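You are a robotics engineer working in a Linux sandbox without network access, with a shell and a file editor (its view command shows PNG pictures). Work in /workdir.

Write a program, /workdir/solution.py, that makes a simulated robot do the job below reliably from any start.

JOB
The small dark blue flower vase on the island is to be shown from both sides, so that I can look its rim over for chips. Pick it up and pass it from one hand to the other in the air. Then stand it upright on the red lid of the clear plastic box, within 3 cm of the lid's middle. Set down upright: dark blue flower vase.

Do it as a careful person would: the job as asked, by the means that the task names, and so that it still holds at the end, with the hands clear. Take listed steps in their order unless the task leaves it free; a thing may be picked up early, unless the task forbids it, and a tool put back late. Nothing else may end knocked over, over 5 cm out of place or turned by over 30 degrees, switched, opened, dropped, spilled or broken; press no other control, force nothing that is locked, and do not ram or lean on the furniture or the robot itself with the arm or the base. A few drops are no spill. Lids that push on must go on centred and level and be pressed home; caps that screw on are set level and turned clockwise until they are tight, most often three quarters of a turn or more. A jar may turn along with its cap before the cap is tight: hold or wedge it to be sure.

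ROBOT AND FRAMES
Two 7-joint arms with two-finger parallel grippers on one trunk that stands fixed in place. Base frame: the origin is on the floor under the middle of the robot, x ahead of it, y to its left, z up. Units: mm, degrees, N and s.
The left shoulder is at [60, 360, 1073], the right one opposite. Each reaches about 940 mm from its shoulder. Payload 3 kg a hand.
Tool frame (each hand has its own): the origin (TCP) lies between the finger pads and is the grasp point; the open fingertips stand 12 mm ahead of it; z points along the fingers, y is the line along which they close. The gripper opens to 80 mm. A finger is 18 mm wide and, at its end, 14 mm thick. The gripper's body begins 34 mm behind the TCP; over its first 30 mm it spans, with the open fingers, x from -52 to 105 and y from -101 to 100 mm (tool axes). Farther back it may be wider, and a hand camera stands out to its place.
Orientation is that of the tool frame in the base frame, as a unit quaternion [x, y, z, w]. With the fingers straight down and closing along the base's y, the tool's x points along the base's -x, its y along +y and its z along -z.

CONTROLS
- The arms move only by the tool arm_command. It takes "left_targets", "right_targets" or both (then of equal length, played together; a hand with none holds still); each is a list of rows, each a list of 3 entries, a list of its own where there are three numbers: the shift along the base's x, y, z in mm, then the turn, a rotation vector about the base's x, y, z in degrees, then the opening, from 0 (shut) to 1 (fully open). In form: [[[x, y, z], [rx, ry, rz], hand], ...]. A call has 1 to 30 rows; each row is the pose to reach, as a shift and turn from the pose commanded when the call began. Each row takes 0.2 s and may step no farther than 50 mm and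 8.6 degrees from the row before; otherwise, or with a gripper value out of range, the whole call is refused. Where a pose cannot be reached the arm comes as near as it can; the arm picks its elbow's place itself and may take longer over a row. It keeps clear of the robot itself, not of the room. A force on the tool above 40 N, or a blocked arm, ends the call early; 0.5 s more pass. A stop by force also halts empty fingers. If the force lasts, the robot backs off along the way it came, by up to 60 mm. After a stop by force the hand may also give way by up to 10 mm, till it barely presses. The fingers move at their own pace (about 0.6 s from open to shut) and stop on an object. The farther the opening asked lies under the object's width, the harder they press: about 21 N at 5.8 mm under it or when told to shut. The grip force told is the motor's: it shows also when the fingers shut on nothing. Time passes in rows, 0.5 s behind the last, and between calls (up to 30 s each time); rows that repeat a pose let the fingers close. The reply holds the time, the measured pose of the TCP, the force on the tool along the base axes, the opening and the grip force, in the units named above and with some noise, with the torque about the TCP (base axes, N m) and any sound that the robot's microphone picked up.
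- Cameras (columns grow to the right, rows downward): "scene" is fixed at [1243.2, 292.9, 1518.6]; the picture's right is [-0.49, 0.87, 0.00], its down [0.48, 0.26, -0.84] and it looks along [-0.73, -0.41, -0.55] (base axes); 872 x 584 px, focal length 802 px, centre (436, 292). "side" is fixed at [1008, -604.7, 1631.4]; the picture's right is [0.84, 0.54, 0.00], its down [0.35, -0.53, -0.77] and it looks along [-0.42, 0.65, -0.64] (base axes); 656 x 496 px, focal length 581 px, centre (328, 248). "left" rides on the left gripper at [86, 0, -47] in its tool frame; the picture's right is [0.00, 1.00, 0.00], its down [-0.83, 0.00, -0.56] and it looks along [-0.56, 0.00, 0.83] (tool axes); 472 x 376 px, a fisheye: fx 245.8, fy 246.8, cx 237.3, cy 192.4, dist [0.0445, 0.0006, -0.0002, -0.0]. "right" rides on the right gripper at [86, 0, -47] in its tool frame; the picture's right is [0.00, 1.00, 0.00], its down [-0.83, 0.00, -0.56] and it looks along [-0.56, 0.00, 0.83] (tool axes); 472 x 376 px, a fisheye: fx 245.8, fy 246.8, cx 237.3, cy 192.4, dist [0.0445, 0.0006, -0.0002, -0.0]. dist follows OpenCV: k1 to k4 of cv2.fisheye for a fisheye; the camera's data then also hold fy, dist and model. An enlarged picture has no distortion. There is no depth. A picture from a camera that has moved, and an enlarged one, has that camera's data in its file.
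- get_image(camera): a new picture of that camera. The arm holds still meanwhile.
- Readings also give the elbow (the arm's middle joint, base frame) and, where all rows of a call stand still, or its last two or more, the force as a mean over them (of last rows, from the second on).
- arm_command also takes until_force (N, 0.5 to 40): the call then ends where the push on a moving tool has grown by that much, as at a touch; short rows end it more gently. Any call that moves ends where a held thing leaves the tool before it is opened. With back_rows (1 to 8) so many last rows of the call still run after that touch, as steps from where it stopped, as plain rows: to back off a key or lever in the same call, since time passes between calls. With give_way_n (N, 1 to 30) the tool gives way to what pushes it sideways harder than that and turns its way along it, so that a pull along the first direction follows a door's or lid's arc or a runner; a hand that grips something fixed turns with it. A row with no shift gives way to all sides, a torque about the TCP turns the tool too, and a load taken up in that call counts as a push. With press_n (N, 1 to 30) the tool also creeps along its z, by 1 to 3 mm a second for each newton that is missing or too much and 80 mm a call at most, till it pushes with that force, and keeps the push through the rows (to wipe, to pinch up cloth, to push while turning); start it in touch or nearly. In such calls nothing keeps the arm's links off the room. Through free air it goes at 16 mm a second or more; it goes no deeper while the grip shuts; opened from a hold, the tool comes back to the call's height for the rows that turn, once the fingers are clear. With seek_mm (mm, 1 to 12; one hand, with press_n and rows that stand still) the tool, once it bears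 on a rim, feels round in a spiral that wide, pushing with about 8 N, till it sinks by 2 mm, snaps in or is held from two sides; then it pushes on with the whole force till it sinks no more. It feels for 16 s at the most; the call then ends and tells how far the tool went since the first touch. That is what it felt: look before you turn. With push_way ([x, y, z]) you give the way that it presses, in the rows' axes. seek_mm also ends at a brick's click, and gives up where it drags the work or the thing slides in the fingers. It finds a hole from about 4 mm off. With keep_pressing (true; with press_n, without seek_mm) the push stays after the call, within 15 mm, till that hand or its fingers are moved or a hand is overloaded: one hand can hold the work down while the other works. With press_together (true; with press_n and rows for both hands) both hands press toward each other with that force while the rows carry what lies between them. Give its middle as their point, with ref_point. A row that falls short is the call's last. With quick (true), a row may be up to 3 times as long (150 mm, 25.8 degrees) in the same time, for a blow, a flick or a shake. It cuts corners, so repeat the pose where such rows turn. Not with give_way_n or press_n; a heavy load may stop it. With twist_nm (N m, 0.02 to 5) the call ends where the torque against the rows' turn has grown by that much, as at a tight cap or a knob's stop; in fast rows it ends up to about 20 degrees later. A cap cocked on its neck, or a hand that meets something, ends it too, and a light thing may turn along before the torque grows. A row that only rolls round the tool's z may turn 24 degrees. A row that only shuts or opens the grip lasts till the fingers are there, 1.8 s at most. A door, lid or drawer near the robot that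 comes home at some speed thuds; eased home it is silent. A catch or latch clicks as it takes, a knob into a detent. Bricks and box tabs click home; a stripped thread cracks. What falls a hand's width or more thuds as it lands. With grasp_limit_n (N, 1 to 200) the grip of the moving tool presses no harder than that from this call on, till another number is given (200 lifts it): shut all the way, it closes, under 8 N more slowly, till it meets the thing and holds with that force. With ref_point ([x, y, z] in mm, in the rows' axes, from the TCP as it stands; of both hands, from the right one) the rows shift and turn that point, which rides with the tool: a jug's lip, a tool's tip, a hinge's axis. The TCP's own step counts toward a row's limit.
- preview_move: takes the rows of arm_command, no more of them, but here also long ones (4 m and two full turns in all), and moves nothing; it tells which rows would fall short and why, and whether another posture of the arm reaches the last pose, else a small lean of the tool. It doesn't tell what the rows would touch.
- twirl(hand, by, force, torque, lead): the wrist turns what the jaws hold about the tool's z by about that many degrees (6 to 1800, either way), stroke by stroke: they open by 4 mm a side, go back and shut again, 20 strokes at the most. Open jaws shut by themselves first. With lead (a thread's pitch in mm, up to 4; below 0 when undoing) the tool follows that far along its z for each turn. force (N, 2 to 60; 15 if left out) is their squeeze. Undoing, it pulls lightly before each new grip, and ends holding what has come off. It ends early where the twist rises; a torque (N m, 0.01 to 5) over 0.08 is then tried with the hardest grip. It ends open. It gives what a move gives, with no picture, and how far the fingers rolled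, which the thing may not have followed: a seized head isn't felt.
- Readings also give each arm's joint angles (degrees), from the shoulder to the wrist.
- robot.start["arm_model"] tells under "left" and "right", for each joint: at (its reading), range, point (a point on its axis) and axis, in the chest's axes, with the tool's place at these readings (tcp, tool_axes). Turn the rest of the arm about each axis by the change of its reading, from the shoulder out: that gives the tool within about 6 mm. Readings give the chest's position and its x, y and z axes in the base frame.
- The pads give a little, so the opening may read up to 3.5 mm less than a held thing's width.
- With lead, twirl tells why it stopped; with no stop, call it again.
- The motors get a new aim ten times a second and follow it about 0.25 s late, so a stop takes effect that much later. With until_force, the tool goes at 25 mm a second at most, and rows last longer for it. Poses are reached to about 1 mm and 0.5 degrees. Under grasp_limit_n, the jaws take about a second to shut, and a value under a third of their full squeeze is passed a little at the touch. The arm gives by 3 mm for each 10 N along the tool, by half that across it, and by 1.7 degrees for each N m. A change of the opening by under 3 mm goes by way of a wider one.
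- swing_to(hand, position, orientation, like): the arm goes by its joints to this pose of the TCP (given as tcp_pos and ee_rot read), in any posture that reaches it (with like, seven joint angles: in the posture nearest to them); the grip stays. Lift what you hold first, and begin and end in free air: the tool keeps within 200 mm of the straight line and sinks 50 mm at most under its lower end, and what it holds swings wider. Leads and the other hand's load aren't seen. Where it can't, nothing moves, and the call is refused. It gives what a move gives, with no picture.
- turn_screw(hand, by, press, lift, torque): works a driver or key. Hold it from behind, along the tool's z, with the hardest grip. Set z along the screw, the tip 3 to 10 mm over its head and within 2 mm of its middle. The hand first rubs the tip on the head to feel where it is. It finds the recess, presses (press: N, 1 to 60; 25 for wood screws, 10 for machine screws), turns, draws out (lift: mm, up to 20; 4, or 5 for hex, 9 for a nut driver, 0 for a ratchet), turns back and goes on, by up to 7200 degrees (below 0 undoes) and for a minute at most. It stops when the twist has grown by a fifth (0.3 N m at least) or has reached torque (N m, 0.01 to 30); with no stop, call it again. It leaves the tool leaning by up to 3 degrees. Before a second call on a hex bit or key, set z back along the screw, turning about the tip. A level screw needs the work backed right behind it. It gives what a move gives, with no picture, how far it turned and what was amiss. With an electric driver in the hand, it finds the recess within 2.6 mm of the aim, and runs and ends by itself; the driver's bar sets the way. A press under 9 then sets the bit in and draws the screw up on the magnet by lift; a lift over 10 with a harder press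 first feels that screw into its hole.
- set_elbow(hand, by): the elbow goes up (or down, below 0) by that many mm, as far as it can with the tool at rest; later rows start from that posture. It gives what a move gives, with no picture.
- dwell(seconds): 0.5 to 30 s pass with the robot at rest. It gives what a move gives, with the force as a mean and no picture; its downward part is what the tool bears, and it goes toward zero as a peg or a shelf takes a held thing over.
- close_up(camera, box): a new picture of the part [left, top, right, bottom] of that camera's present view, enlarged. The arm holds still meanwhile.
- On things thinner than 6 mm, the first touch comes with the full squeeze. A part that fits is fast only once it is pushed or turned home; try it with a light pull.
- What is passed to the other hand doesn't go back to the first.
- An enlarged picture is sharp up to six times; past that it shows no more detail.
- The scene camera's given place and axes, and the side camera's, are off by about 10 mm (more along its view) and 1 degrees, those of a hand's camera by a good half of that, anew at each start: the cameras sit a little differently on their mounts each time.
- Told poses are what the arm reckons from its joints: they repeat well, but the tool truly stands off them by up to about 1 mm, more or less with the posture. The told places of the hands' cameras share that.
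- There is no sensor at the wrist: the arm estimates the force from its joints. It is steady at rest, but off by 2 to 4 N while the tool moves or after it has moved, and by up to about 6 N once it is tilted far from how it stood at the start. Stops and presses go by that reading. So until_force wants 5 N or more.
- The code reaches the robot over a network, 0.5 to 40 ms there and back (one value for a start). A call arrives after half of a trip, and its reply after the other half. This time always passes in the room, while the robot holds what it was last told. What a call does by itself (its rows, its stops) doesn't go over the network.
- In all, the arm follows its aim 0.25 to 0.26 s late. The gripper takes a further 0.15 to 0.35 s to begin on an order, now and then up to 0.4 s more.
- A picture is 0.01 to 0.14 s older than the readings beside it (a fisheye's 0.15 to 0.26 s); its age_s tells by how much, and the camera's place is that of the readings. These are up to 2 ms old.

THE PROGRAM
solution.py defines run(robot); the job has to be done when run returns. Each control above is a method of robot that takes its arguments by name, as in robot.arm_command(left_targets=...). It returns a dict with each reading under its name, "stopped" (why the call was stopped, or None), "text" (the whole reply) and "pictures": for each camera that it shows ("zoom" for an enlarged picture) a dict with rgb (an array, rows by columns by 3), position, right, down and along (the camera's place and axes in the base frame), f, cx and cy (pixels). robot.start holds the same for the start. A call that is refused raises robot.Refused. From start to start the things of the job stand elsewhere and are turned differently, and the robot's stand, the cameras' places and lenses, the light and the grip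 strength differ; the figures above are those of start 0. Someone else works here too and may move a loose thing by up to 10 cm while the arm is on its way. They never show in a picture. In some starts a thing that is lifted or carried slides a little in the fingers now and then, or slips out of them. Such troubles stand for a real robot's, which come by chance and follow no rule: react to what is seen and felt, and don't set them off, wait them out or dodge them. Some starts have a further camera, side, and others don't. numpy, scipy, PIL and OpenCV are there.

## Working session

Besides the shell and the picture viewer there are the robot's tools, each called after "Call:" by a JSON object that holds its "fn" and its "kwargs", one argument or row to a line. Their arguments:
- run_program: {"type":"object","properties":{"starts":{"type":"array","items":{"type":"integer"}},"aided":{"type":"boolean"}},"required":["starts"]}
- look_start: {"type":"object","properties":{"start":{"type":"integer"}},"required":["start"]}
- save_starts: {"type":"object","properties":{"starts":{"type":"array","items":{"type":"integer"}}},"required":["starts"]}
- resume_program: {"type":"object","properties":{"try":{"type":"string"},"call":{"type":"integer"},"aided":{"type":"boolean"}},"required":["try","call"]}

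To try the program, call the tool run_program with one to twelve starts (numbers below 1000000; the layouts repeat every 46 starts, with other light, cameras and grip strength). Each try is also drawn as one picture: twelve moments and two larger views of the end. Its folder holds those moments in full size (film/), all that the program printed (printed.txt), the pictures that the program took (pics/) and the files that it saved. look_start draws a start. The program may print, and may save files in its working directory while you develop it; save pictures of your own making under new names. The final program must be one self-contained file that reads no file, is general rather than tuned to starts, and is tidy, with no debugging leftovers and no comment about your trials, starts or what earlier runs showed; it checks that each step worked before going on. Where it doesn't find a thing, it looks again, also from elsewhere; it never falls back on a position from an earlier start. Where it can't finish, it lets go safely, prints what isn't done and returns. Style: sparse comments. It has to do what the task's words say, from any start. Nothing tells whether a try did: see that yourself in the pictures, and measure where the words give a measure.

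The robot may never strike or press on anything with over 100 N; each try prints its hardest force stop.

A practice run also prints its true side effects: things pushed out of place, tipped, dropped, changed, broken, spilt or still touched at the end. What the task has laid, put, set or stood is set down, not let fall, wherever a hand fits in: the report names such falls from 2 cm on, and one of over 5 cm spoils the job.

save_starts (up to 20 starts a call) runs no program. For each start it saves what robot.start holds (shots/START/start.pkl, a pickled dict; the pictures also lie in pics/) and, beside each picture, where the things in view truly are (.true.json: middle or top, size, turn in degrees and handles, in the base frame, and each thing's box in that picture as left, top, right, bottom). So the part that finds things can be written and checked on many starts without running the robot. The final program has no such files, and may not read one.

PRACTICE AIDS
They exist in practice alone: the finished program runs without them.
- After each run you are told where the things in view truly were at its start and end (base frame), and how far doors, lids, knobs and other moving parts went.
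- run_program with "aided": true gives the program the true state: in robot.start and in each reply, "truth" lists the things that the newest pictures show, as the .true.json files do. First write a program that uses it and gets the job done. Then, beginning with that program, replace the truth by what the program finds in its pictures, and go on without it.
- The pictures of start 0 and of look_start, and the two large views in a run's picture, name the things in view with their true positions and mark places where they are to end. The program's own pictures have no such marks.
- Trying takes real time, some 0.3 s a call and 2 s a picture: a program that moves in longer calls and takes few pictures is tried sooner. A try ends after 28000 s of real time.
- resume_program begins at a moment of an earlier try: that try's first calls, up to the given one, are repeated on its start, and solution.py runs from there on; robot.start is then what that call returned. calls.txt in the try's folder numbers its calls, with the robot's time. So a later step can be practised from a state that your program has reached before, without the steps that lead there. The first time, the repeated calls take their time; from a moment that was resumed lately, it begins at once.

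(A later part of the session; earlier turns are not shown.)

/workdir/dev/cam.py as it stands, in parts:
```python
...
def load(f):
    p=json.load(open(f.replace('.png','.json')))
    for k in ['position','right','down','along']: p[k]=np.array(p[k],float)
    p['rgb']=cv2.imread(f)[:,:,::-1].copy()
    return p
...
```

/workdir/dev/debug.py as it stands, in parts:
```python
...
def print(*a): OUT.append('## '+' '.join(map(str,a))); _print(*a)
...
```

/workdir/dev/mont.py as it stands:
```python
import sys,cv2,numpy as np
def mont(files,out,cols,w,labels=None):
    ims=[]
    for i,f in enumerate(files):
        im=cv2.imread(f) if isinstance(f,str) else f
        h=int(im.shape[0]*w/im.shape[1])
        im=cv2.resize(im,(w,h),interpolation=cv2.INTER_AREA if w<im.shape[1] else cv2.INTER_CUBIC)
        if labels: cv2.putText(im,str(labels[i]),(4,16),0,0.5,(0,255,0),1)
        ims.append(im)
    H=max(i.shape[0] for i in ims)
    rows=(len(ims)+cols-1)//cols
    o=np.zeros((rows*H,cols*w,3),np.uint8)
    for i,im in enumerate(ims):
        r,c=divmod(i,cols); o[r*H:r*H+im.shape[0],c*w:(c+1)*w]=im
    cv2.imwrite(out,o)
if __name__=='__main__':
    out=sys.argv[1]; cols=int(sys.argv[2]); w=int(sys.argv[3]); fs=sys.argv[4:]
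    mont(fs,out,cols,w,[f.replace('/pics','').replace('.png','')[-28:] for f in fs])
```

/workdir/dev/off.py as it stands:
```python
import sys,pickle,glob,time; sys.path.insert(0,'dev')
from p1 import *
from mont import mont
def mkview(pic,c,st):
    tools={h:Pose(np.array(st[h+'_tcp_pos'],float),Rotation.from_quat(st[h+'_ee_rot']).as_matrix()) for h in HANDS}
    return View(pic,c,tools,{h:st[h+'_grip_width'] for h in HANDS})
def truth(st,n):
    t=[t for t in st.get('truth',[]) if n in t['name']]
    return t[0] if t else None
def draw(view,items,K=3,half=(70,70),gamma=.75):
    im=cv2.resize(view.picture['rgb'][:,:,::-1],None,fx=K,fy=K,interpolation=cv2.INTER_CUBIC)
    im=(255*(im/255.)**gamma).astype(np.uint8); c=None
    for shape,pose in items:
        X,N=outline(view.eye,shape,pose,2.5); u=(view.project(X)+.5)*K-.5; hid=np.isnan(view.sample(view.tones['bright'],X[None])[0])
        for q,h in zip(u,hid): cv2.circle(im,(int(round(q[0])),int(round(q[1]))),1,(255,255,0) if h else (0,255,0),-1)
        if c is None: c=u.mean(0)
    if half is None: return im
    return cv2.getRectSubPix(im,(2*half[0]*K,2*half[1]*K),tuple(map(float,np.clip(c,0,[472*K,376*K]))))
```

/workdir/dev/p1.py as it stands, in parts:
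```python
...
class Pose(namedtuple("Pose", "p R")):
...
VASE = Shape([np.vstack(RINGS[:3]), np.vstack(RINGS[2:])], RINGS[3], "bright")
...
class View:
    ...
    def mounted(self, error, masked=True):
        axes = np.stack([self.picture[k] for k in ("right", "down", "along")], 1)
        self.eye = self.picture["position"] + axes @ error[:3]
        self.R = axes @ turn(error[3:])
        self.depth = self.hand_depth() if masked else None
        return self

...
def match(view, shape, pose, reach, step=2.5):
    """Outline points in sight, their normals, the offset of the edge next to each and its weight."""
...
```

Call:
{"fn": "run_program", "kwargs": {
  "starts": [0,4],
  "aided": true
}}

```text
start 0: the program ran to its end; ended at 90 s after 68 calls; force stops 0; side effects: food box was pushed out of place; picture: runs/010_start0/film.png
truly, at the start (base frame, mm): dark blue bud vase middle [846.0, 100.0, 972.0], turned -90.0 degrees; lid middle [806.0, -150.0, 973.0], turned -90.0 degrees; vent key middle [731.0, -552.0, 920.0], slid to -0.0 (shut 0.0, open 2.0); food box middle [806.0, -150.0, 944.0], turned -90.0 degrees
truly, at the end (base frame, mm): dark blue bud vase middle [803.0, -257.0, 1036.0], turned -126.0 degrees; lid middle [803.0, -258.0, 973.0], turned -91.0 degrees; vent key middle [731.0, -552.0, 920.0], slid to -0.0 (shut 0.0, open 2.0); food box middle [803.0, -258.0, 944.0], turned -91.0 degrees
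truly, parts that move: vent key slides from 0 (shut) to 2 (open) mm: -0 at the start, -0 to -0 on the way, -0 at the end; island utensil drawer slides from 0 (shut) to 360 (open) mm: 0 at the start, 0 to 0 on the way, 0 at the end; island spoon drawer slides from 0 (shut) to 360 (open) mm: 0 at the start, 0 to 0 on the way, 0 at the end
Done: the vase went from hand to hand and stands on the lid.

start 4: the program ran to its end; ended at 88 s after 63 calls; force stops 0; side effects: none; picture: runs/010_start4/film.png
truly, at the start (base frame, mm): dark blue bud vase middle [813.0, 100.0, 972.0], turned -90.0 degrees; lid middle [773.0, -150.0, 973.0], turned -90.0 degrees
truly, at the end (base frame, mm): dark blue bud vase middle [771.0, -153.0, 1036.0], turned -114.0 degrees; lid middle [773.0, -150.0, 973.0], turned -90.0 degrees; vent key middle [781.0, -552.0, 920.0], slid to -0.0 (shut 0.0, open 2.0); food box middle [773.0, -150.0, 944.0], turned -90.0 degrees
truly, parts that move: island utensil drawer slides from 0 (shut) to 360 (open) mm: 0 at the start, 0 to 0 on the way, 0 at the end; island spoon drawer slides from 0 (shut) to 360 (open) mm: 0 at the start, 0 to 0 on the way, 0 at the end; vent key slides from 0 (shut) to 2 (open) mm: -0 at the start, -0 to -0 on the way, -0 at the end
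Done: the vase went from hand to hand and stands on the lid.
```

```bash
cd /workdir; cat runs/010_start0/out.txt | cut -c1-220
```

```text
  t2.1 left 2 [458.4, 237.1, 1281.7] w 79.9 79.9 F [1.3, -1.8, -0.1] elb 1394.8 T ([846.0, 100.0, 972.0], 0, -90.0) 
  t6.1 right 2 [595.7, -417.1, 1212.2] w 79.9 79.9 F [1.3, 1.5, 1.4] elb 1394.1 T ([846.0, 100.0, 972.0], 0, -90.0) 
calibrate 2.1s (np.float64(915.4), [[0.8, 0.3, -5.0], [-1.2, -6.9, 2.2]])
find_lid 2.4s 0.86
find_vase 4.1s ('[842.7, 99.7, 972.9] tilt 0 hd -2', 0.92)
survey 6.7s (('[842.7, 99.7, 972.9] tilt 0 hd -2', 'T', ([846.0, 100.0, 972.0], 0, -90.0)), [804.0, -150.5, 983.4], ([806.0, -150.0, 973.0], 0, -90.0))
reaches 0.0s ('left', 5, True)
reaches 0.0s ('right', 3, True)
reaches 0.0s ('left', 8, True)
plan 0.0s ('[842.7, 99.7, 972.9] tilt 0 hd -58', 'grasp', [0.99, 0.0, -0.14], [-1.0, 0.0, 68.0], Meeting(spot=array([808.        ,  88.        , 915.44447507]), headings={'left': -90, 'right': 76}), 3)
  t19.1 right 19 [762.2, -97.4, 1204.8] w 79.9 79.9 F [-1.5, 2.8, -0.6] elb 1333.9 T ([846.0, 100.0, 972.0], 0, -90.0) 
  t23.6 left 20 [774.6, 210.9, 1160.7] w 79.9 79.9 F [2.1, 0.9, 0.5] elb 1351.0 T ([846.0, 100.0, 972.0], 0, -90.0) 
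    search bright 1 [846.4, 99.2, 945.4] tilt 0.0 0.68
track 0.1s ('[846.4, 99.2, 972.9] tilt 0 hd -58', 'T', ([846.0, 100.0, 972.0], 0, -90.0))
  t26.1 left 4 [798.9, 176.8, 1096.3] w 79.9 79.9 F [3.6, 2.7, 1.0] elb 1321.0 T ([846.0, 100.0, 972.0], 0, -90.0) 
    search bright 1 [845.6, 99.8, 945.4] tilt 0.0 0.64
track 0.1s ('[845.6, 99.8, 972.9] tilt 0 hd -58', 'T', ([846.0, 100.0, 972.0], 0, -90.0))
  t28.6 left 4 [808.8, 159.3, 1033.4] w 79.9 79.9 F [3.8, 2.4, 0.6] elb 1293.2 T ([846.0, 100.0, 972.0], 0, -90.0) 
    search bright 1 [846.0, 99.6, 945.4] tilt 0.0 0.64
track 0.1s ('[846.0, 99.6, 972.9] tilt 0 hd -58', 'T', ([846.0, 100.0, 972.0], 0, -90.0))
  t30.8 left 3 [825.4, 133.6, 1018.9] w 79.9 79.9 F [3.8, 1.8, 0.5] elb 1273.0 T ([846.0, 100.0, 972.0], 0, -90.0) 
    search bright 1 [845.4, 100.2, 945.4] tilt 0.0 0.66
track 0.1s ('[845.4, 100.2, 972.9] tilt 0 hd -58', 'T', ([846.0, 100.0, 972.0], 0, -90.0))
  t34.0 left 4 [844.3, 101.2, 1013.8] w 79.9 79.9 F [4.5, 1.8, 0.5] elb 1251.0 T ([846.0, 100.0, 972.0], 0, -90.0) 
  t36.1 left 3 [844.4, 101.3, 1013.9] w 27.8 79.9 F [5.0, 1.5, 0.1] elb 1251.0 T ([846.0, 100.0, 972.0], 0, -90.0) 
  t38.2 left 8 [808.3, 89.1, 1033.2] w 27.8 79.9 F [4.6, 0.5, -2.3] elb 1210.0 T ([809.0, 87.0, 991.0], 0, -122.0) 
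  t40.3 right 8 [791.4, 17.9, 1065.2] w 27.8 79.9 F [-0.3, 2.6, -1.0] elb 1255.0 T ([808.0, 87.0, 991.0], 0, -122.0) 
  t41.4 left 3 [808.7, 89.5, 1069.3] w 27.8 79.9 F [2.3, 0.0, -2.5] elb 1224.0 T ([809.0, 88.0, 1027.0], 0, -122.0) 
    search bright 1 [809.1, 87.9, 1000.5] tilt 0.3 0.66
sense_held 0.0s ('[809.0, 87.8, 1028.0] tilt 0 hd -90', 'T', ([809.0, 87.0, 1027.0], 0, -122.0))
  t46.3 right 7 [807.8, 87.0, 1037.5] w 27.8 79.9 F [-2.3, 3.9, -0.7] elb 1198.1 T ([809.0, 87.0, 1027.0], 0, -122.0) 
  t48.0 right 3 [808.1, 86.7, 1037.3] w 27.8 41.0 F [-2.6, 2.9, -1.6] elb 1198.1 T ([808.0, 87.0, 1027.0], 0, -122.0) 
  t50.3 left 3 [808.7, 89.4, 1069.3] w 79.9 26.2 F [2.7, 1.1, 0.3] elb 1223.0 T ([808.0, 87.0, 1005.0], 3, -129.0) 
  t51.8 left 5 [809.1, 207.1, 1136.7] w 79.9 26.2 F [3.7, -0.7, -1.2] elb 1242.9 T ([808.0, 87.0, 1005.0], 3, -129.0) 
reaches 0.0s ('right', 3, True)
  t56.1 right 19 [802.9, -152.1, 1062.1] w 79.9 26.2 F [-2.0, 4.1, -3.5] elb 1272.0 T ([803.0, -151.0, 1030.0], 3, -129.0) 
    search bright 1 [803.7, -151.2, 997.8] tilt 0.9 0.52
sense_held 0.0s ('[803.4, -151.6, 1025.3] tilt 1 hd -90', 'T', ([803.0, -151.0, 1030.0], 3, -129.0))
    search pale 9 [803.5, -259.8, 983.4] tilt 0.0 0.51
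reaches 0.0s ('right', 3, True)
  t60.4 right 11 [803.7, -259.2, 1090.1] w 79.9 26.2 F [-0.5, 3.3, -1.8] elb 1269.0 T ([803.0, -259.0, 1058.0], 2, -126.0) 
    search bright 1 [804.1, -259.9, 1026.4] tilt 0.1 0.56
sense_held 0.0s ('[804.1, -259.9, 1053.9] tilt 0 hd -87', 'T', ([803.0, -259.0, 1058.0], 2, -126.0))
    search pale 9 [803.5, -259.1, 983.4] tilt 0.0 0.68
  t63.0 right 2 [803.9, -259.2, 1080.7] w 79.9 26.2 F [-0.8, 4.2, -0.8] elb 1265.9 T ([804.0, -259.0, 1049.0], 2, -126.0) 
  t64.1 right 3 [803.9, -259.1, 1078.7] w 79.9 26.2 F [-4.6, 2.5, -1.5] elb 1264.8 T ([804.0, -259.0, 1046.0], 2, -126.0) 
  t65.2 right 3 [803.1, -259.5, 1077.5] w 79.9 26.2 F [-2.8, 3.6, -1.6] elb 1264.9 T ([803.0, -259.0, 1045.0], 2, -126.0) 
  t66.3 right 3 [803.1, -259.5, 1076.2] w 79.9 26.2 F [-1.9, 4.0, -1.4] elb 1264.9 T ([803.0, -259.0, 1044.0], 2, -126.0) 
  t67.5 right 3 [803.2, -259.5, 1074.1] w 79.9 26.2 F [-1.8, 3.9, -2.2] elb 1263.8 T ([803.0, -259.0, 1042.0], 2, -126.0) 
  t68.6 right 3 [803.2, -259.4, 1072.9] w 79.9 26.2 F [-2.6, 3.4, -1.9] elb 1262.9 T ([803.0, -259.0, 1041.0], 2, -126.0) 
  t69.7 right 3 [803.3, -259.4, 1071.6] w 79.9 26.2 F [-2.4, 3.6, 0.0] elb 1262.9 T ([803.0, -259.0, 1039.0], 2, -126.0) 
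  t70.8 right 3 [803.3, -259.1, 1069.6] w 79.9 26.2 F [-1.8, 3.8, -0.9] elb 1262.0 T ([803.0, -259.0, 1038.0], 2, -126.0) 
  t71.9 right 3 [803.3, -259.2, 1068.4] w 79.9 26.2 F [-0.8, 3.7, 0.7] elb 1262.0 T ([803.0, -259.0, 1036.0], 2, -126.0) 
  t73.0 right 3 [803.3, -259.1, 1068.4] w 79.9 26.2 F [-0.8, 4.2, 3.6] elb 1262.0 T ([803.0, -259.0, 1036.0], 2, -126.0) 
set_down 0.0s ('[804.1, -259.9, 1053.9] tilt 0 hd -87', 'T', ([803.0, -259.0, 1036.0], 2, -126.0))
  t74.4 right 3 [803.4, -259.2, 1066.7] w 79.9 31.3 F [-3.3, 4.6, -0.3] elb 1260.8 T ([803.0, -257.0, 1036.0], 0, -126.0) 
  t75.7 right 3 [803.4, -259.2, 1066.8] w 79.9 40.2 F [-3.1, 4.6, -0.1] elb 1260.8 T ([803.0, -257.0, 1036.0], 0, -126.0) 
  t77.2 right 3 [803.4, -259.2, 1066.8] w 79.9 79.9 F [-3.4, 4.7, -0.4] elb 1260.8 T ([803.0, -257.0, 1036.0], 0, -126.0) 
  t78.7 left 5 [809.0, 277.2, 1175.5] w 79.9 79.9 F [4.0, -0.6, 0.1] elb 1236.0 T ([803.0, -257.0, 1036.0], 0, -126.0) 
  t80.7 right 7 [790.8, -327.7, 1172.3] w 79.9 79.9 F [-2.2, 4.7, -0.4] elb 1290.0 T ([803.0, -257.0, 1036.0], 0, -126.0) 
  t84.7 left 17 [653.5, -30.2, 1226.1] w 79.9 79.9 F [1.6, -2.0, -0.5] elb 1246.9 T ([803.0, -257.0, 1036.0], 0, -126.0) 
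  t88.9 right 18 [654.1, -489.4, 1224.9] w 79.9 79.9 F [2.9, 0.8, 0.4] elb 1371.0 T ([803.0, -257.0, 1036.0], 0, -126.0) 
find_lid 1.2s 0.69
find_vase 2.7s ('[801.1, -257.6, 1037.5] tilt 0 hd 8', 0.86)
survey 4.3s (('[801.1, -257.6, 1037.5] tilt 0 hd 8', 'T', ([803.0, -257.0, 1036.0], 0, -126.0)), [801.4, -258.9, 983.6], ([803.0, -258.0, 973.0], 0, -91.0))
## Done: the vase went from hand to hand and stands on the lid.
```

View /workdir/runs/010_start0/film.png

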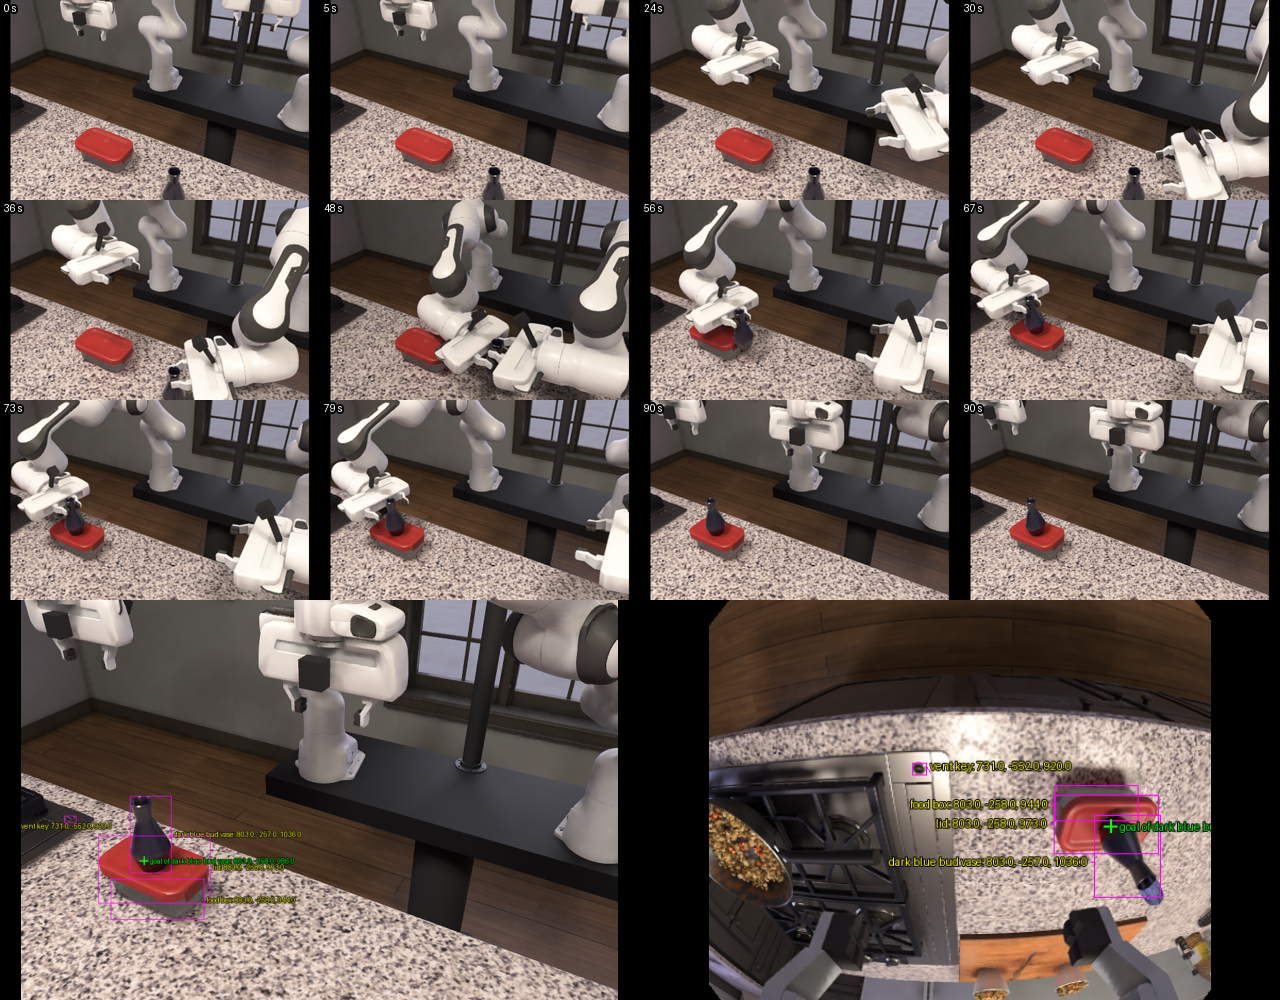

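```bash
cd /workdir; for d in runs/006_*; do echo == $d; python3 - $d <<'E'
import sys,re
L=open(sys.argv[1]+'/out.txt').read().split('\n')
for l in L:
    m=re.match(r'(\w+).* t ([\d.]+) vase (.*) stop (.*) \(\[(.*)\], ([\d.-]+), .*\(\[(.*)\], ([\d.-]+),',l)
    if not m: continue
    tag,t,v,stop,lp,lw,rp,rw=m.groups()
    if tag in('look','pre','pre2','in','up','out'): continue
    try: vz=eval(v)[0][2]-57.5; tl=eval(v)[1]
    except: vz=float('nan'); tl=-1
    print('%s t%s base%.0f/%d L%.0f w%s R%.0f w%s%s;'%(tag,t,vz-914,tl,float(lp.split(',')[2])-vz,lw,float(rp.split(',')[2])-vz,rw,' STOP' if stop!='None' else ''),end=' ')
print()
E
done 2>&1 | sed 's/w79.9//g; s/R[0-9]\{3\} ;/;/g' | cut -c1-700
```

```text
== runs/006_start1
grip t12.3 base0/0 L100 w28.1 ; lift t13.4 base30/0 L100 w28.1 ; ho t15.4 base-36/103 L215 w0.0 R390  STOP; rlook t19.1 base-36/103 L215 w0.0 ; rpre t20.8 base-36/103 L214 w0.0 ; rin t24.5 base-36/103 L214 w0.0 ; grip t26.3 base-36/103 L215 w0.0 R182 w0.0; 
== runs/006_start10
grip t12.3 base0/0 L100 w27.9 R350 w80.1; lift t13.5 base10/1 L120 w30.4 R340 w80.1; ho t14.7 base0/0 L150 w0.0 R349 w80.1 STOP; rlook t18.6 base0/0 L150 w0.0 R289 w80.1; rpre t20.2 base0/0 L151 w0.0 R165 w80.1; rin t21.1 base0/0 L151 w0.0 R162 w80.1; grip t23.0 base0/0 L150 w0.0 R161 w0.0; 
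== runs/006_start17
grip t14.8 base0/0 L100 w28.1 R382 w80.0; lift t16.0 base30/0 L100 w28.1 R353 w80.0; ho t17.3 base80/0 L100 w28.1 R304 w80.0; rlook t21.0 base80/0 L100 w28.1 R210 w80.0; rpre t22.6 base80/0 L100 w28.1 R83 w80.0; rin t26.4 base80/0 L100 w28.1 R67 w80.0; grip t28.1 base80/0 L100 w28.1 R67 w41.2; grip t29.5 base0/1 L180 w80.0 R146 w0.0 STOP; lout t31.2 base0/0 L193 w80.0 R146 w0.0; dwell t36.7 base0/0 L193 w80.0 R146 w0.0; over t39.6 base0/0 L193 w80.0 R152 w0.0; down t42.2 base0/0 L193 w80.0 R124 w0.0; grip t44.1 base0/0 L193 w80.0 R124 w79.8; 
== runs/006_start19
grip t13.7 base0/0 L100 w28.1 ; lift t14.8 base30/0 L100 w28.1 ; ho t17.1 base80/0 L100 w28.1 ; rlook t21.0 base80/0 L100 w28.1 ; rpre t22.5 base80/0 L100 w28.1 R83 ; rin t26.3 base80/0 L100 w28.1 R65 ; grip t28.3 base80/0 L100 w28.1 R65 w41.6; grip t30.0 base80/0 L100  R65 w41.6; lout t31.6 base80/0 L114  R64 w41.6; dwell t37.1 base80/0 L114  R64 w41.6; over t40.4 base88/0 L106  R64 w41.3; down t42.9 base64/0 L130  R64 w41.3; grip t45.1 base64/0 L130  R64 ; 
== runs/006_start20
grip t12.6 base0/0 L100 w28.1 ; lift t13.8 base30/0 L100 w28.1 ; ho t15.1 base80/0 L100 w28.1 ; rlook t18.8 base80/0 L100 w28.1 ; rpre t20.4 base80/0 L100 w28.1 R82 ; rin t24.1 base80/0 L100 w28.1 R65 ; grip t25.9 base80/0 L100 w28.1 R65 w41.9; grip t27.7 base80/0 L100  R65 w41.9; lout t29.4 base80/0 L113  R65 w41.9; dwell t34.9 base80/0 L113  R65 w41.9; over t38.4 base84/1 L109  R68 w39.9; down t41.1 base64/1 L129  R68 w39.9 STOP; grip t42.6 base64/0 L129  R68 ; 
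== runs/006_start21
grip t12.3 base0/0 L99 w27.9 R326 w80.1; lift t13.6 base30/0 L100 w27.9 R297 w80.1; ho t14.9 base82/1 L98 w27.6 R245 w80.1; rlook t18.8 base82/1 L98 w27.6 R206 w80.1; rpre t20.6 base82/1 L98 w27.6 R138 w80.1; rin t21.5 base82/1 L98 w27.6 R135 w80.1; grip t23.5 base82/1 L98 w27.6 R135 w0.0; 
== runs/006_start27
grip t14.7 base0/1 L99 w27.9 R324 w80.0; lift t16.0 base30/1 L100 w27.9 R294 w80.0; ho t17.6 base80/0 L99 w27.9 R244 w80.0; rlook t21.3 base80/0 L100 w27.9 R209 w80.0; rpre t22.8 base80/0 L100 w27.9 R82 w80.0; rin t26.8 base80/0 L99 w27.9 R65 w80.0; grip t28.3 base80/0 L99 w27.9 R65 w41.9; grip t30.1 base78/0 L102 w80.0 R68 w40.3; lout t31.7 base78/0 L115 w80.0 R67 w40.3; dwell t37.2 base78/0 L115 w80.0 R67 w40.3; over t40.5 base86/1 L108 w80.0 R68 w40.3; down t43.2 base64/0 L129 w80.0 R67 w40.2 STOP; grip t44.8 base64/0 L130 w80.0 R67 w80.0; 
== runs/006_start3
grip t12.7 base0/0 L100 w28.0 R364 w80.0; lift t13.8 base30/0 L101 w28.0 R336 w80.0; ho t15.2 base80/0 L100 w28.0 R286 w80.0; rlook t19.1 base80/0 L100 w28.0 R209 w80.0; rpre t20.6 base80/0 L100 w28.0 R99 w80.0; rin t21.4 base80/0 L100 w28.0 R99 w80.0; grip t23.2 base80/0 L100 w28.0 R99 w0.0; 
== runs/006_start4
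grip t14.0 base0/0 L99 w28.1 R396 w80.0; lift t15.5 base30/0 L99 w28.1 R366 w80.0; ho t16.9 base80/0 L100 w27.7 R316 w80.0; rlook t20.7 base80/0 L99 w27.7 R209 w80.0; rpre t22.3 base80/0 L99 w27.7 R82 w80.0; rin t26.1 base80/0 L99 w27.7 R65 w80.0; grip t27.8 base80/1 L99 w27.7 R65 w42.1; grip t30.5 base76/1 L104 w80.0 R70 w39.4; lout t32.1 base76/1 L119 w80.0 R70 w39.4; dwell t37.7 base76/1 L119 w80.0 R70 w39.4; over t41.3 base78/2 L117 w80.0 R76 w35.5; down t43.4 base64/1 L130 w80.0 R75 w35.5 STOP; grip t45.2 base64/0 L130 w80.0 R75 w79.6; 
== runs/006_start5
grip t12.3 base0/0 L99 w28.1 R387 w80.0; lift t13.7 base30/0 L99 w28.1 R357 w80.0; ho t15.0 base82/0 L98 w28.1 R306 w80.0; rlook t18.7 base82/0 L99 w28.1 R208 w80.0; rpre t20.4 base82/0 L99 w28.1 R82 w80.0; rin t24.1 base82/0 L99 w28.1 R64 w80.0; grip t25.9 base82/0 L99 w28.1 R64 w42.8; grip t27.6 base82/0 L99 w80.0 R64 w42.8; lout t29.3 base82/0 L112 w80.0 R64 w42.8; dwell t34.9 base82/0 L112 w80.0 R64 w42.8; over t38.0 base88/0 L105 w80.0 R64 w42.8; down t40.5 base64/0 L129 w80.0 R63 w42.8; grip t42.4 base64/0 L129 w80.0 R63 w79.6; 
== runs/006_start7
grip t12.5 base0/0 L100 w28.1 R327 w80.0; lift t13.7 base28/0 L100 w28.1 R299 w80.0; ho t15.0 base82/1 L99 w27.8 R246 w80.0; rlook t18.9 base82/1 L99 w27.5 R207 w80.0; rpre t20.4 base82/1 L99 w27.5 R82 w80.0; rin t24.4 base82/1 L99 w27.5 R64 w80.0; grip t26.5 base82/1 L99 w27.8 R63 w43.5; grip t28.2 base82/1 L99 w80.0 R63 w43.5; lout t29.9 base82/1 L112 w80.0 R63 w43.5; dwell t35.4 base82/1 L112 w80.0 R63 w43.5; over t38.6 base84/2 L109 w80.0 R70 w39.4; down t41.1 base64/1 L129 w80.0 R69 w39.4 STOP; grip t42.9 base64/0 L129 w80.0 R69 w79.5; 
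== runs/006_start9
grip t12.3 base0/0 L98 w27.7 ; lift t13.7 base32/0 L99 w27.7 ; ho t15.0 base82/0 L98 w27.7 ; rlook t18.9 base80/0 L99 w27.7 ; rpre t20.4 base82/0 L98 w27.7 R81 ; rin t24.3 base80/0 L99 w27.7 R65 ; grip t26.4 base82/1 L98 w27.7 R64 w42.6; grip t28.2 base80/0 L99  R65 w42.2; lout t29.9 base80/0 L114  R65 w42.2; dwell t35.4 base80/0 L114  R65 w42.2; over t38.6 base90/0 L105  R65 w42.2; down t41.3 base64/0 L130  R64 w42.2 STOP; grip t42.9 base64/0 L130  R64 ; 
```

```bash
cd /workdir; cat > dev/ov.py <<'E'
# overlay true vase on logged pictures:  ov.py run tagfilter
from off import *
D=pickle.load(open(sys.argv[1]+'/log.pkl','rb')); out=[]; lab=[]
for t,c,p,st in D['log']:
    if len(sys.argv)>2 and t not in sys.argv[2].split(','): continue
    v=mkview(p,c,st).mounted(D['mount'][c]); tv=truth(st,'vase')
    items=[(VASE,Pose(np.array(tv['centre'])-[0,0,27.5],np.eye(3)))] if tv and tv['tilt']<10 else []
    out.append(draw(v,items,K=2,half=None)); lab.append('%s %s t%.0f'%(t,c,st['t']))
mont(out,'dev/m1.png',3 if len(out)<10 else 5,640 if len(out)<10 else 400,lab)
E
python3 dev/ov.py runs/010_start0 pass_over,place; grep -v reaches runs/010_start4/out.txt | cut -c1-200 | tail -42
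```

```text
track 0.1s ('[813.8, 102.4, 972.6] tilt 0 hd -59', 'T', ([813.0, 100.0, 972.0], 0, -90.0))
  t31.1 left 4 [777.6, 163.4, 1033.2] w 80.0 80.0 F [2.8, -2.6, -2.4] elb 1312.9 T ([813.0, 100.0, 972.0], 0, -90.0) 
    search bright 1 [813.4, 102.4, 945.1] tilt 0.0 0.64
track 0.1s ('[813.4, 102.4, 972.6] tilt 0 hd -59', 'T', ([813.0, 100.0, 972.0], 0, -90.0))
  t33.4 left 3 [793.6, 136.6, 1018.1] w 80.0 80.0 F [1.7, -1.2, -2.9] elb 1294.0 T ([813.0, 100.0, 972.0], 0, -90.0) 
    search bright 1 [812.7, 103.2, 945.0] tilt 0.0 0.64
track 0.1s ('[812.7, 103.2, 972.6] tilt 0 hd -59', 'T', ([813.0, 100.0, 972.0], 0, -90.0))
  t36.6 left 4 [811.4, 103.9, 1014.2] w 80.0 80.0 F [1.6, -2.2, -3.0] elb 1276.1 T ([813.0, 100.0, 972.0], 0, -90.0) 
  t38.3 left 3 [811.3, 104.0, 1014.2] w 27.7 80.0 F [2.2, -2.3, -3.3] elb 1276.1 T ([813.0, 100.0, 972.0], 0, -90.0) 
  t40.5 left 8 [808.8, 89.7, 1033.1] w 28.9 80.0 F [0.9, 0.2, -4.1] elb 1208.9 T ([810.0, 84.0, 972.0], 1, -115.0) 
  t42.6 right 8 [791.4, 18.6, 1065.1] w 28.9 80.0 F [-0.3, -2.6, -1.9] elb 1254.0 T ([809.0, 84.0, 972.0], 1, -115.0) 
  t43.7 left 3 [808.9, 89.9, 1069.4] w 28.9 80.0 F [2.7, -1.5, -5.2] elb 1224.0 T ([810.0, 84.0, 1008.0], 1, -115.0) 
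    search bright 1 [810.0, 87.3, 980.2] tilt 0.4 0.58
sense_held 0.0s ('[809.8, 87.3, 1007.7] tilt 0 hd -90', 'T', ([810.0, 84.0, 1008.0], 1, -115.0))
  t49.4 right 9 [808.8, 85.2, 1017.0] w 28.9 80.0 F [-0.4, 0.2, -2.6] elb 1190.0 T ([810.0, 84.0, 1008.0], 1, -115.0) 
  t51.1 right 3 [809.1, 85.5, 1017.4] w 28.9 41.3 F [2.0, 0.0, -0.5] elb 1189.1 T ([808.0, 84.0, 1008.0], 1, -115.0) 
  t52.9 left 3 [808.8, 89.8, 1068.8] w 79.6 41.0 F [1.8, -1.8, -3.0] elb 1222.0 T ([808.0, 85.0, 1006.0], 1, -114.0) 
  t54.4 left 5 [808.8, 207.8, 1135.3] w 79.6 41.0 F [1.0, -2.7, -3.2] elb 1242.0 T ([808.0, 85.0, 1006.0], 1, -114.0) 
  t59.4 right 22 [769.1, -152.0, 1062.8] w 79.6 40.6 F [2.4, 1.0, -1.7] elb 1297.1 T ([768.0, -153.0, 1052.0], 1, -113.0) 
    search bright 1 [769.2, -150.6, 1022.9] tilt 0.8 0.56
sense_held 0.0s ('[769.1, -151.0, 1050.4] tilt 1 hd -90', 'T', ([768.0, -153.0, 1052.0], 1, -113.0))
    search pale 9 [771.9, -147.9, 982.6] tilt 0.0 0.53
  t62.0 right 2 [769.3, -152.1, 1055.4] w 79.6 40.6 F [2.8, 0.8, 0.2] elb 1295.2 T ([768.0, -153.0, 1045.0], 1, -113.0) 
  t63.1 right 3 [769.2, -151.9, 1054.3] w 79.6 40.6 F [0.2, 1.0, -2.8] elb 1294.1 T ([768.0, -153.0, 1044.0], 1, -113.0) 
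  t64.2 right 3 [769.5, -151.9, 1053.0] w 79.6 40.6 F [1.4, 0.0, -3.7] elb 1294.0 T ([768.0, -153.0, 1042.0], 1, -113.0) 
  t65.4 right 3 [769.2, -152.1, 1051.7] w 79.6 40.6 F [0.7, -0.2, -2.6] elb 1293.0 T ([768.0, -153.0, 1041.0], 1, -113.0) 
  t66.5 right 3 [769.3, -152.0, 1049.7] w 79.6 40.6 F [1.6, -0.9, -2.7] elb 1293.2 T ([768.0, -153.0, 1039.0], 1, -113.0) 
  t67.7 right 3 [769.3, -151.9, 1048.3] w 79.6 40.6 F [0.1, -0.2, -4.5] elb 1292.2 T ([769.0, -153.0, 1038.0], 1, -113.0) 
  t68.8 right 3 [769.4, -152.0, 1047.1] w 79.6 40.6 F [1.0, -1.4, -2.2] elb 1292.2 T ([769.0, -153.0, 1037.0], 1, -113.0) 
  t70.0 right 3 [769.5, -152.0, 1046.7] w 79.6 40.6 F [1.4, -2.3, 0.3] elb 1291.1 T ([769.0, -153.0, 1036.0], 1, -113.0) 
set_down 0.0s ('[769.1, -151.0, 1050.4] tilt 1 hd -90', 'T', ([769.0, -153.0, 1036.0], 1, -113.0))
  t71.5 right 3 [769.6, -152.1, 1045.2] w 79.6 45.6 F [1.5, -1.0, 0.0] elb 1291.1 T ([770.0, -153.0, 1036.0], 0, -114.0) 
  t72.8 right 3 [769.5, -152.1, 1045.2] w 79.6 54.6 F [1.8, -1.3, -0.6] elb 1291.1 T ([771.0, -153.0, 1036.0], 0, -114.0) 
  t74.4 right 3 [769.6, -152.1, 1045.2] w 79.6 79.6 F [2.1, -0.7, -1.3] elb 1291.1 T ([771.0, -153.0, 1036.0], 0, -114.0) 
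  t75.9 left 5 [809.1, 278.0, 1174.4] w 79.6 79.6 F [2.7, -2.0, -3.0] elb 1235.9 T ([771.0, -153.0, 1036.0], 0, -114.0) 
  t78.1 right 8 [753.0, -220.4, 1171.7] w 79.6 79.6 F [1.1, -0.8, -3.2] elb 1337.0 T ([771.0, -153.0, 1036.0], 0, -114.0) 
  t82.2 left 17 [618.7, 78.8, 1225.9] w 79.6 79.6 F [0.2, -0.8, 0.0] elb 1362.8 T ([771.0, -153.0, 1036.0], 0, -114.0) 
  t86.3 right 18 [619.9, -380.4, 1224.4] w 79.6 79.6 F [2.2, 0.6, 0.1] elb 1389.1 T ([771.0, -153.0, 1036.0], 0, -114.0) 
find_lid 1.3s 0.71
find_vase 2.9s ('[768.5, -153.5, 1037.1] tilt 0 hd -2', 0.83)
survey 4.6s (('[768.5, -153.5, 1037.1] tilt 0 hd -2', 'T', ([771.0, -153.0, 1036.0], 0, -114.0)), [770.1, -149.3, 983.0], ([773.0, -150.0, 973.0], 0, -90.0))
## Done: the vase went from hand to hand and stands on the lid.
```

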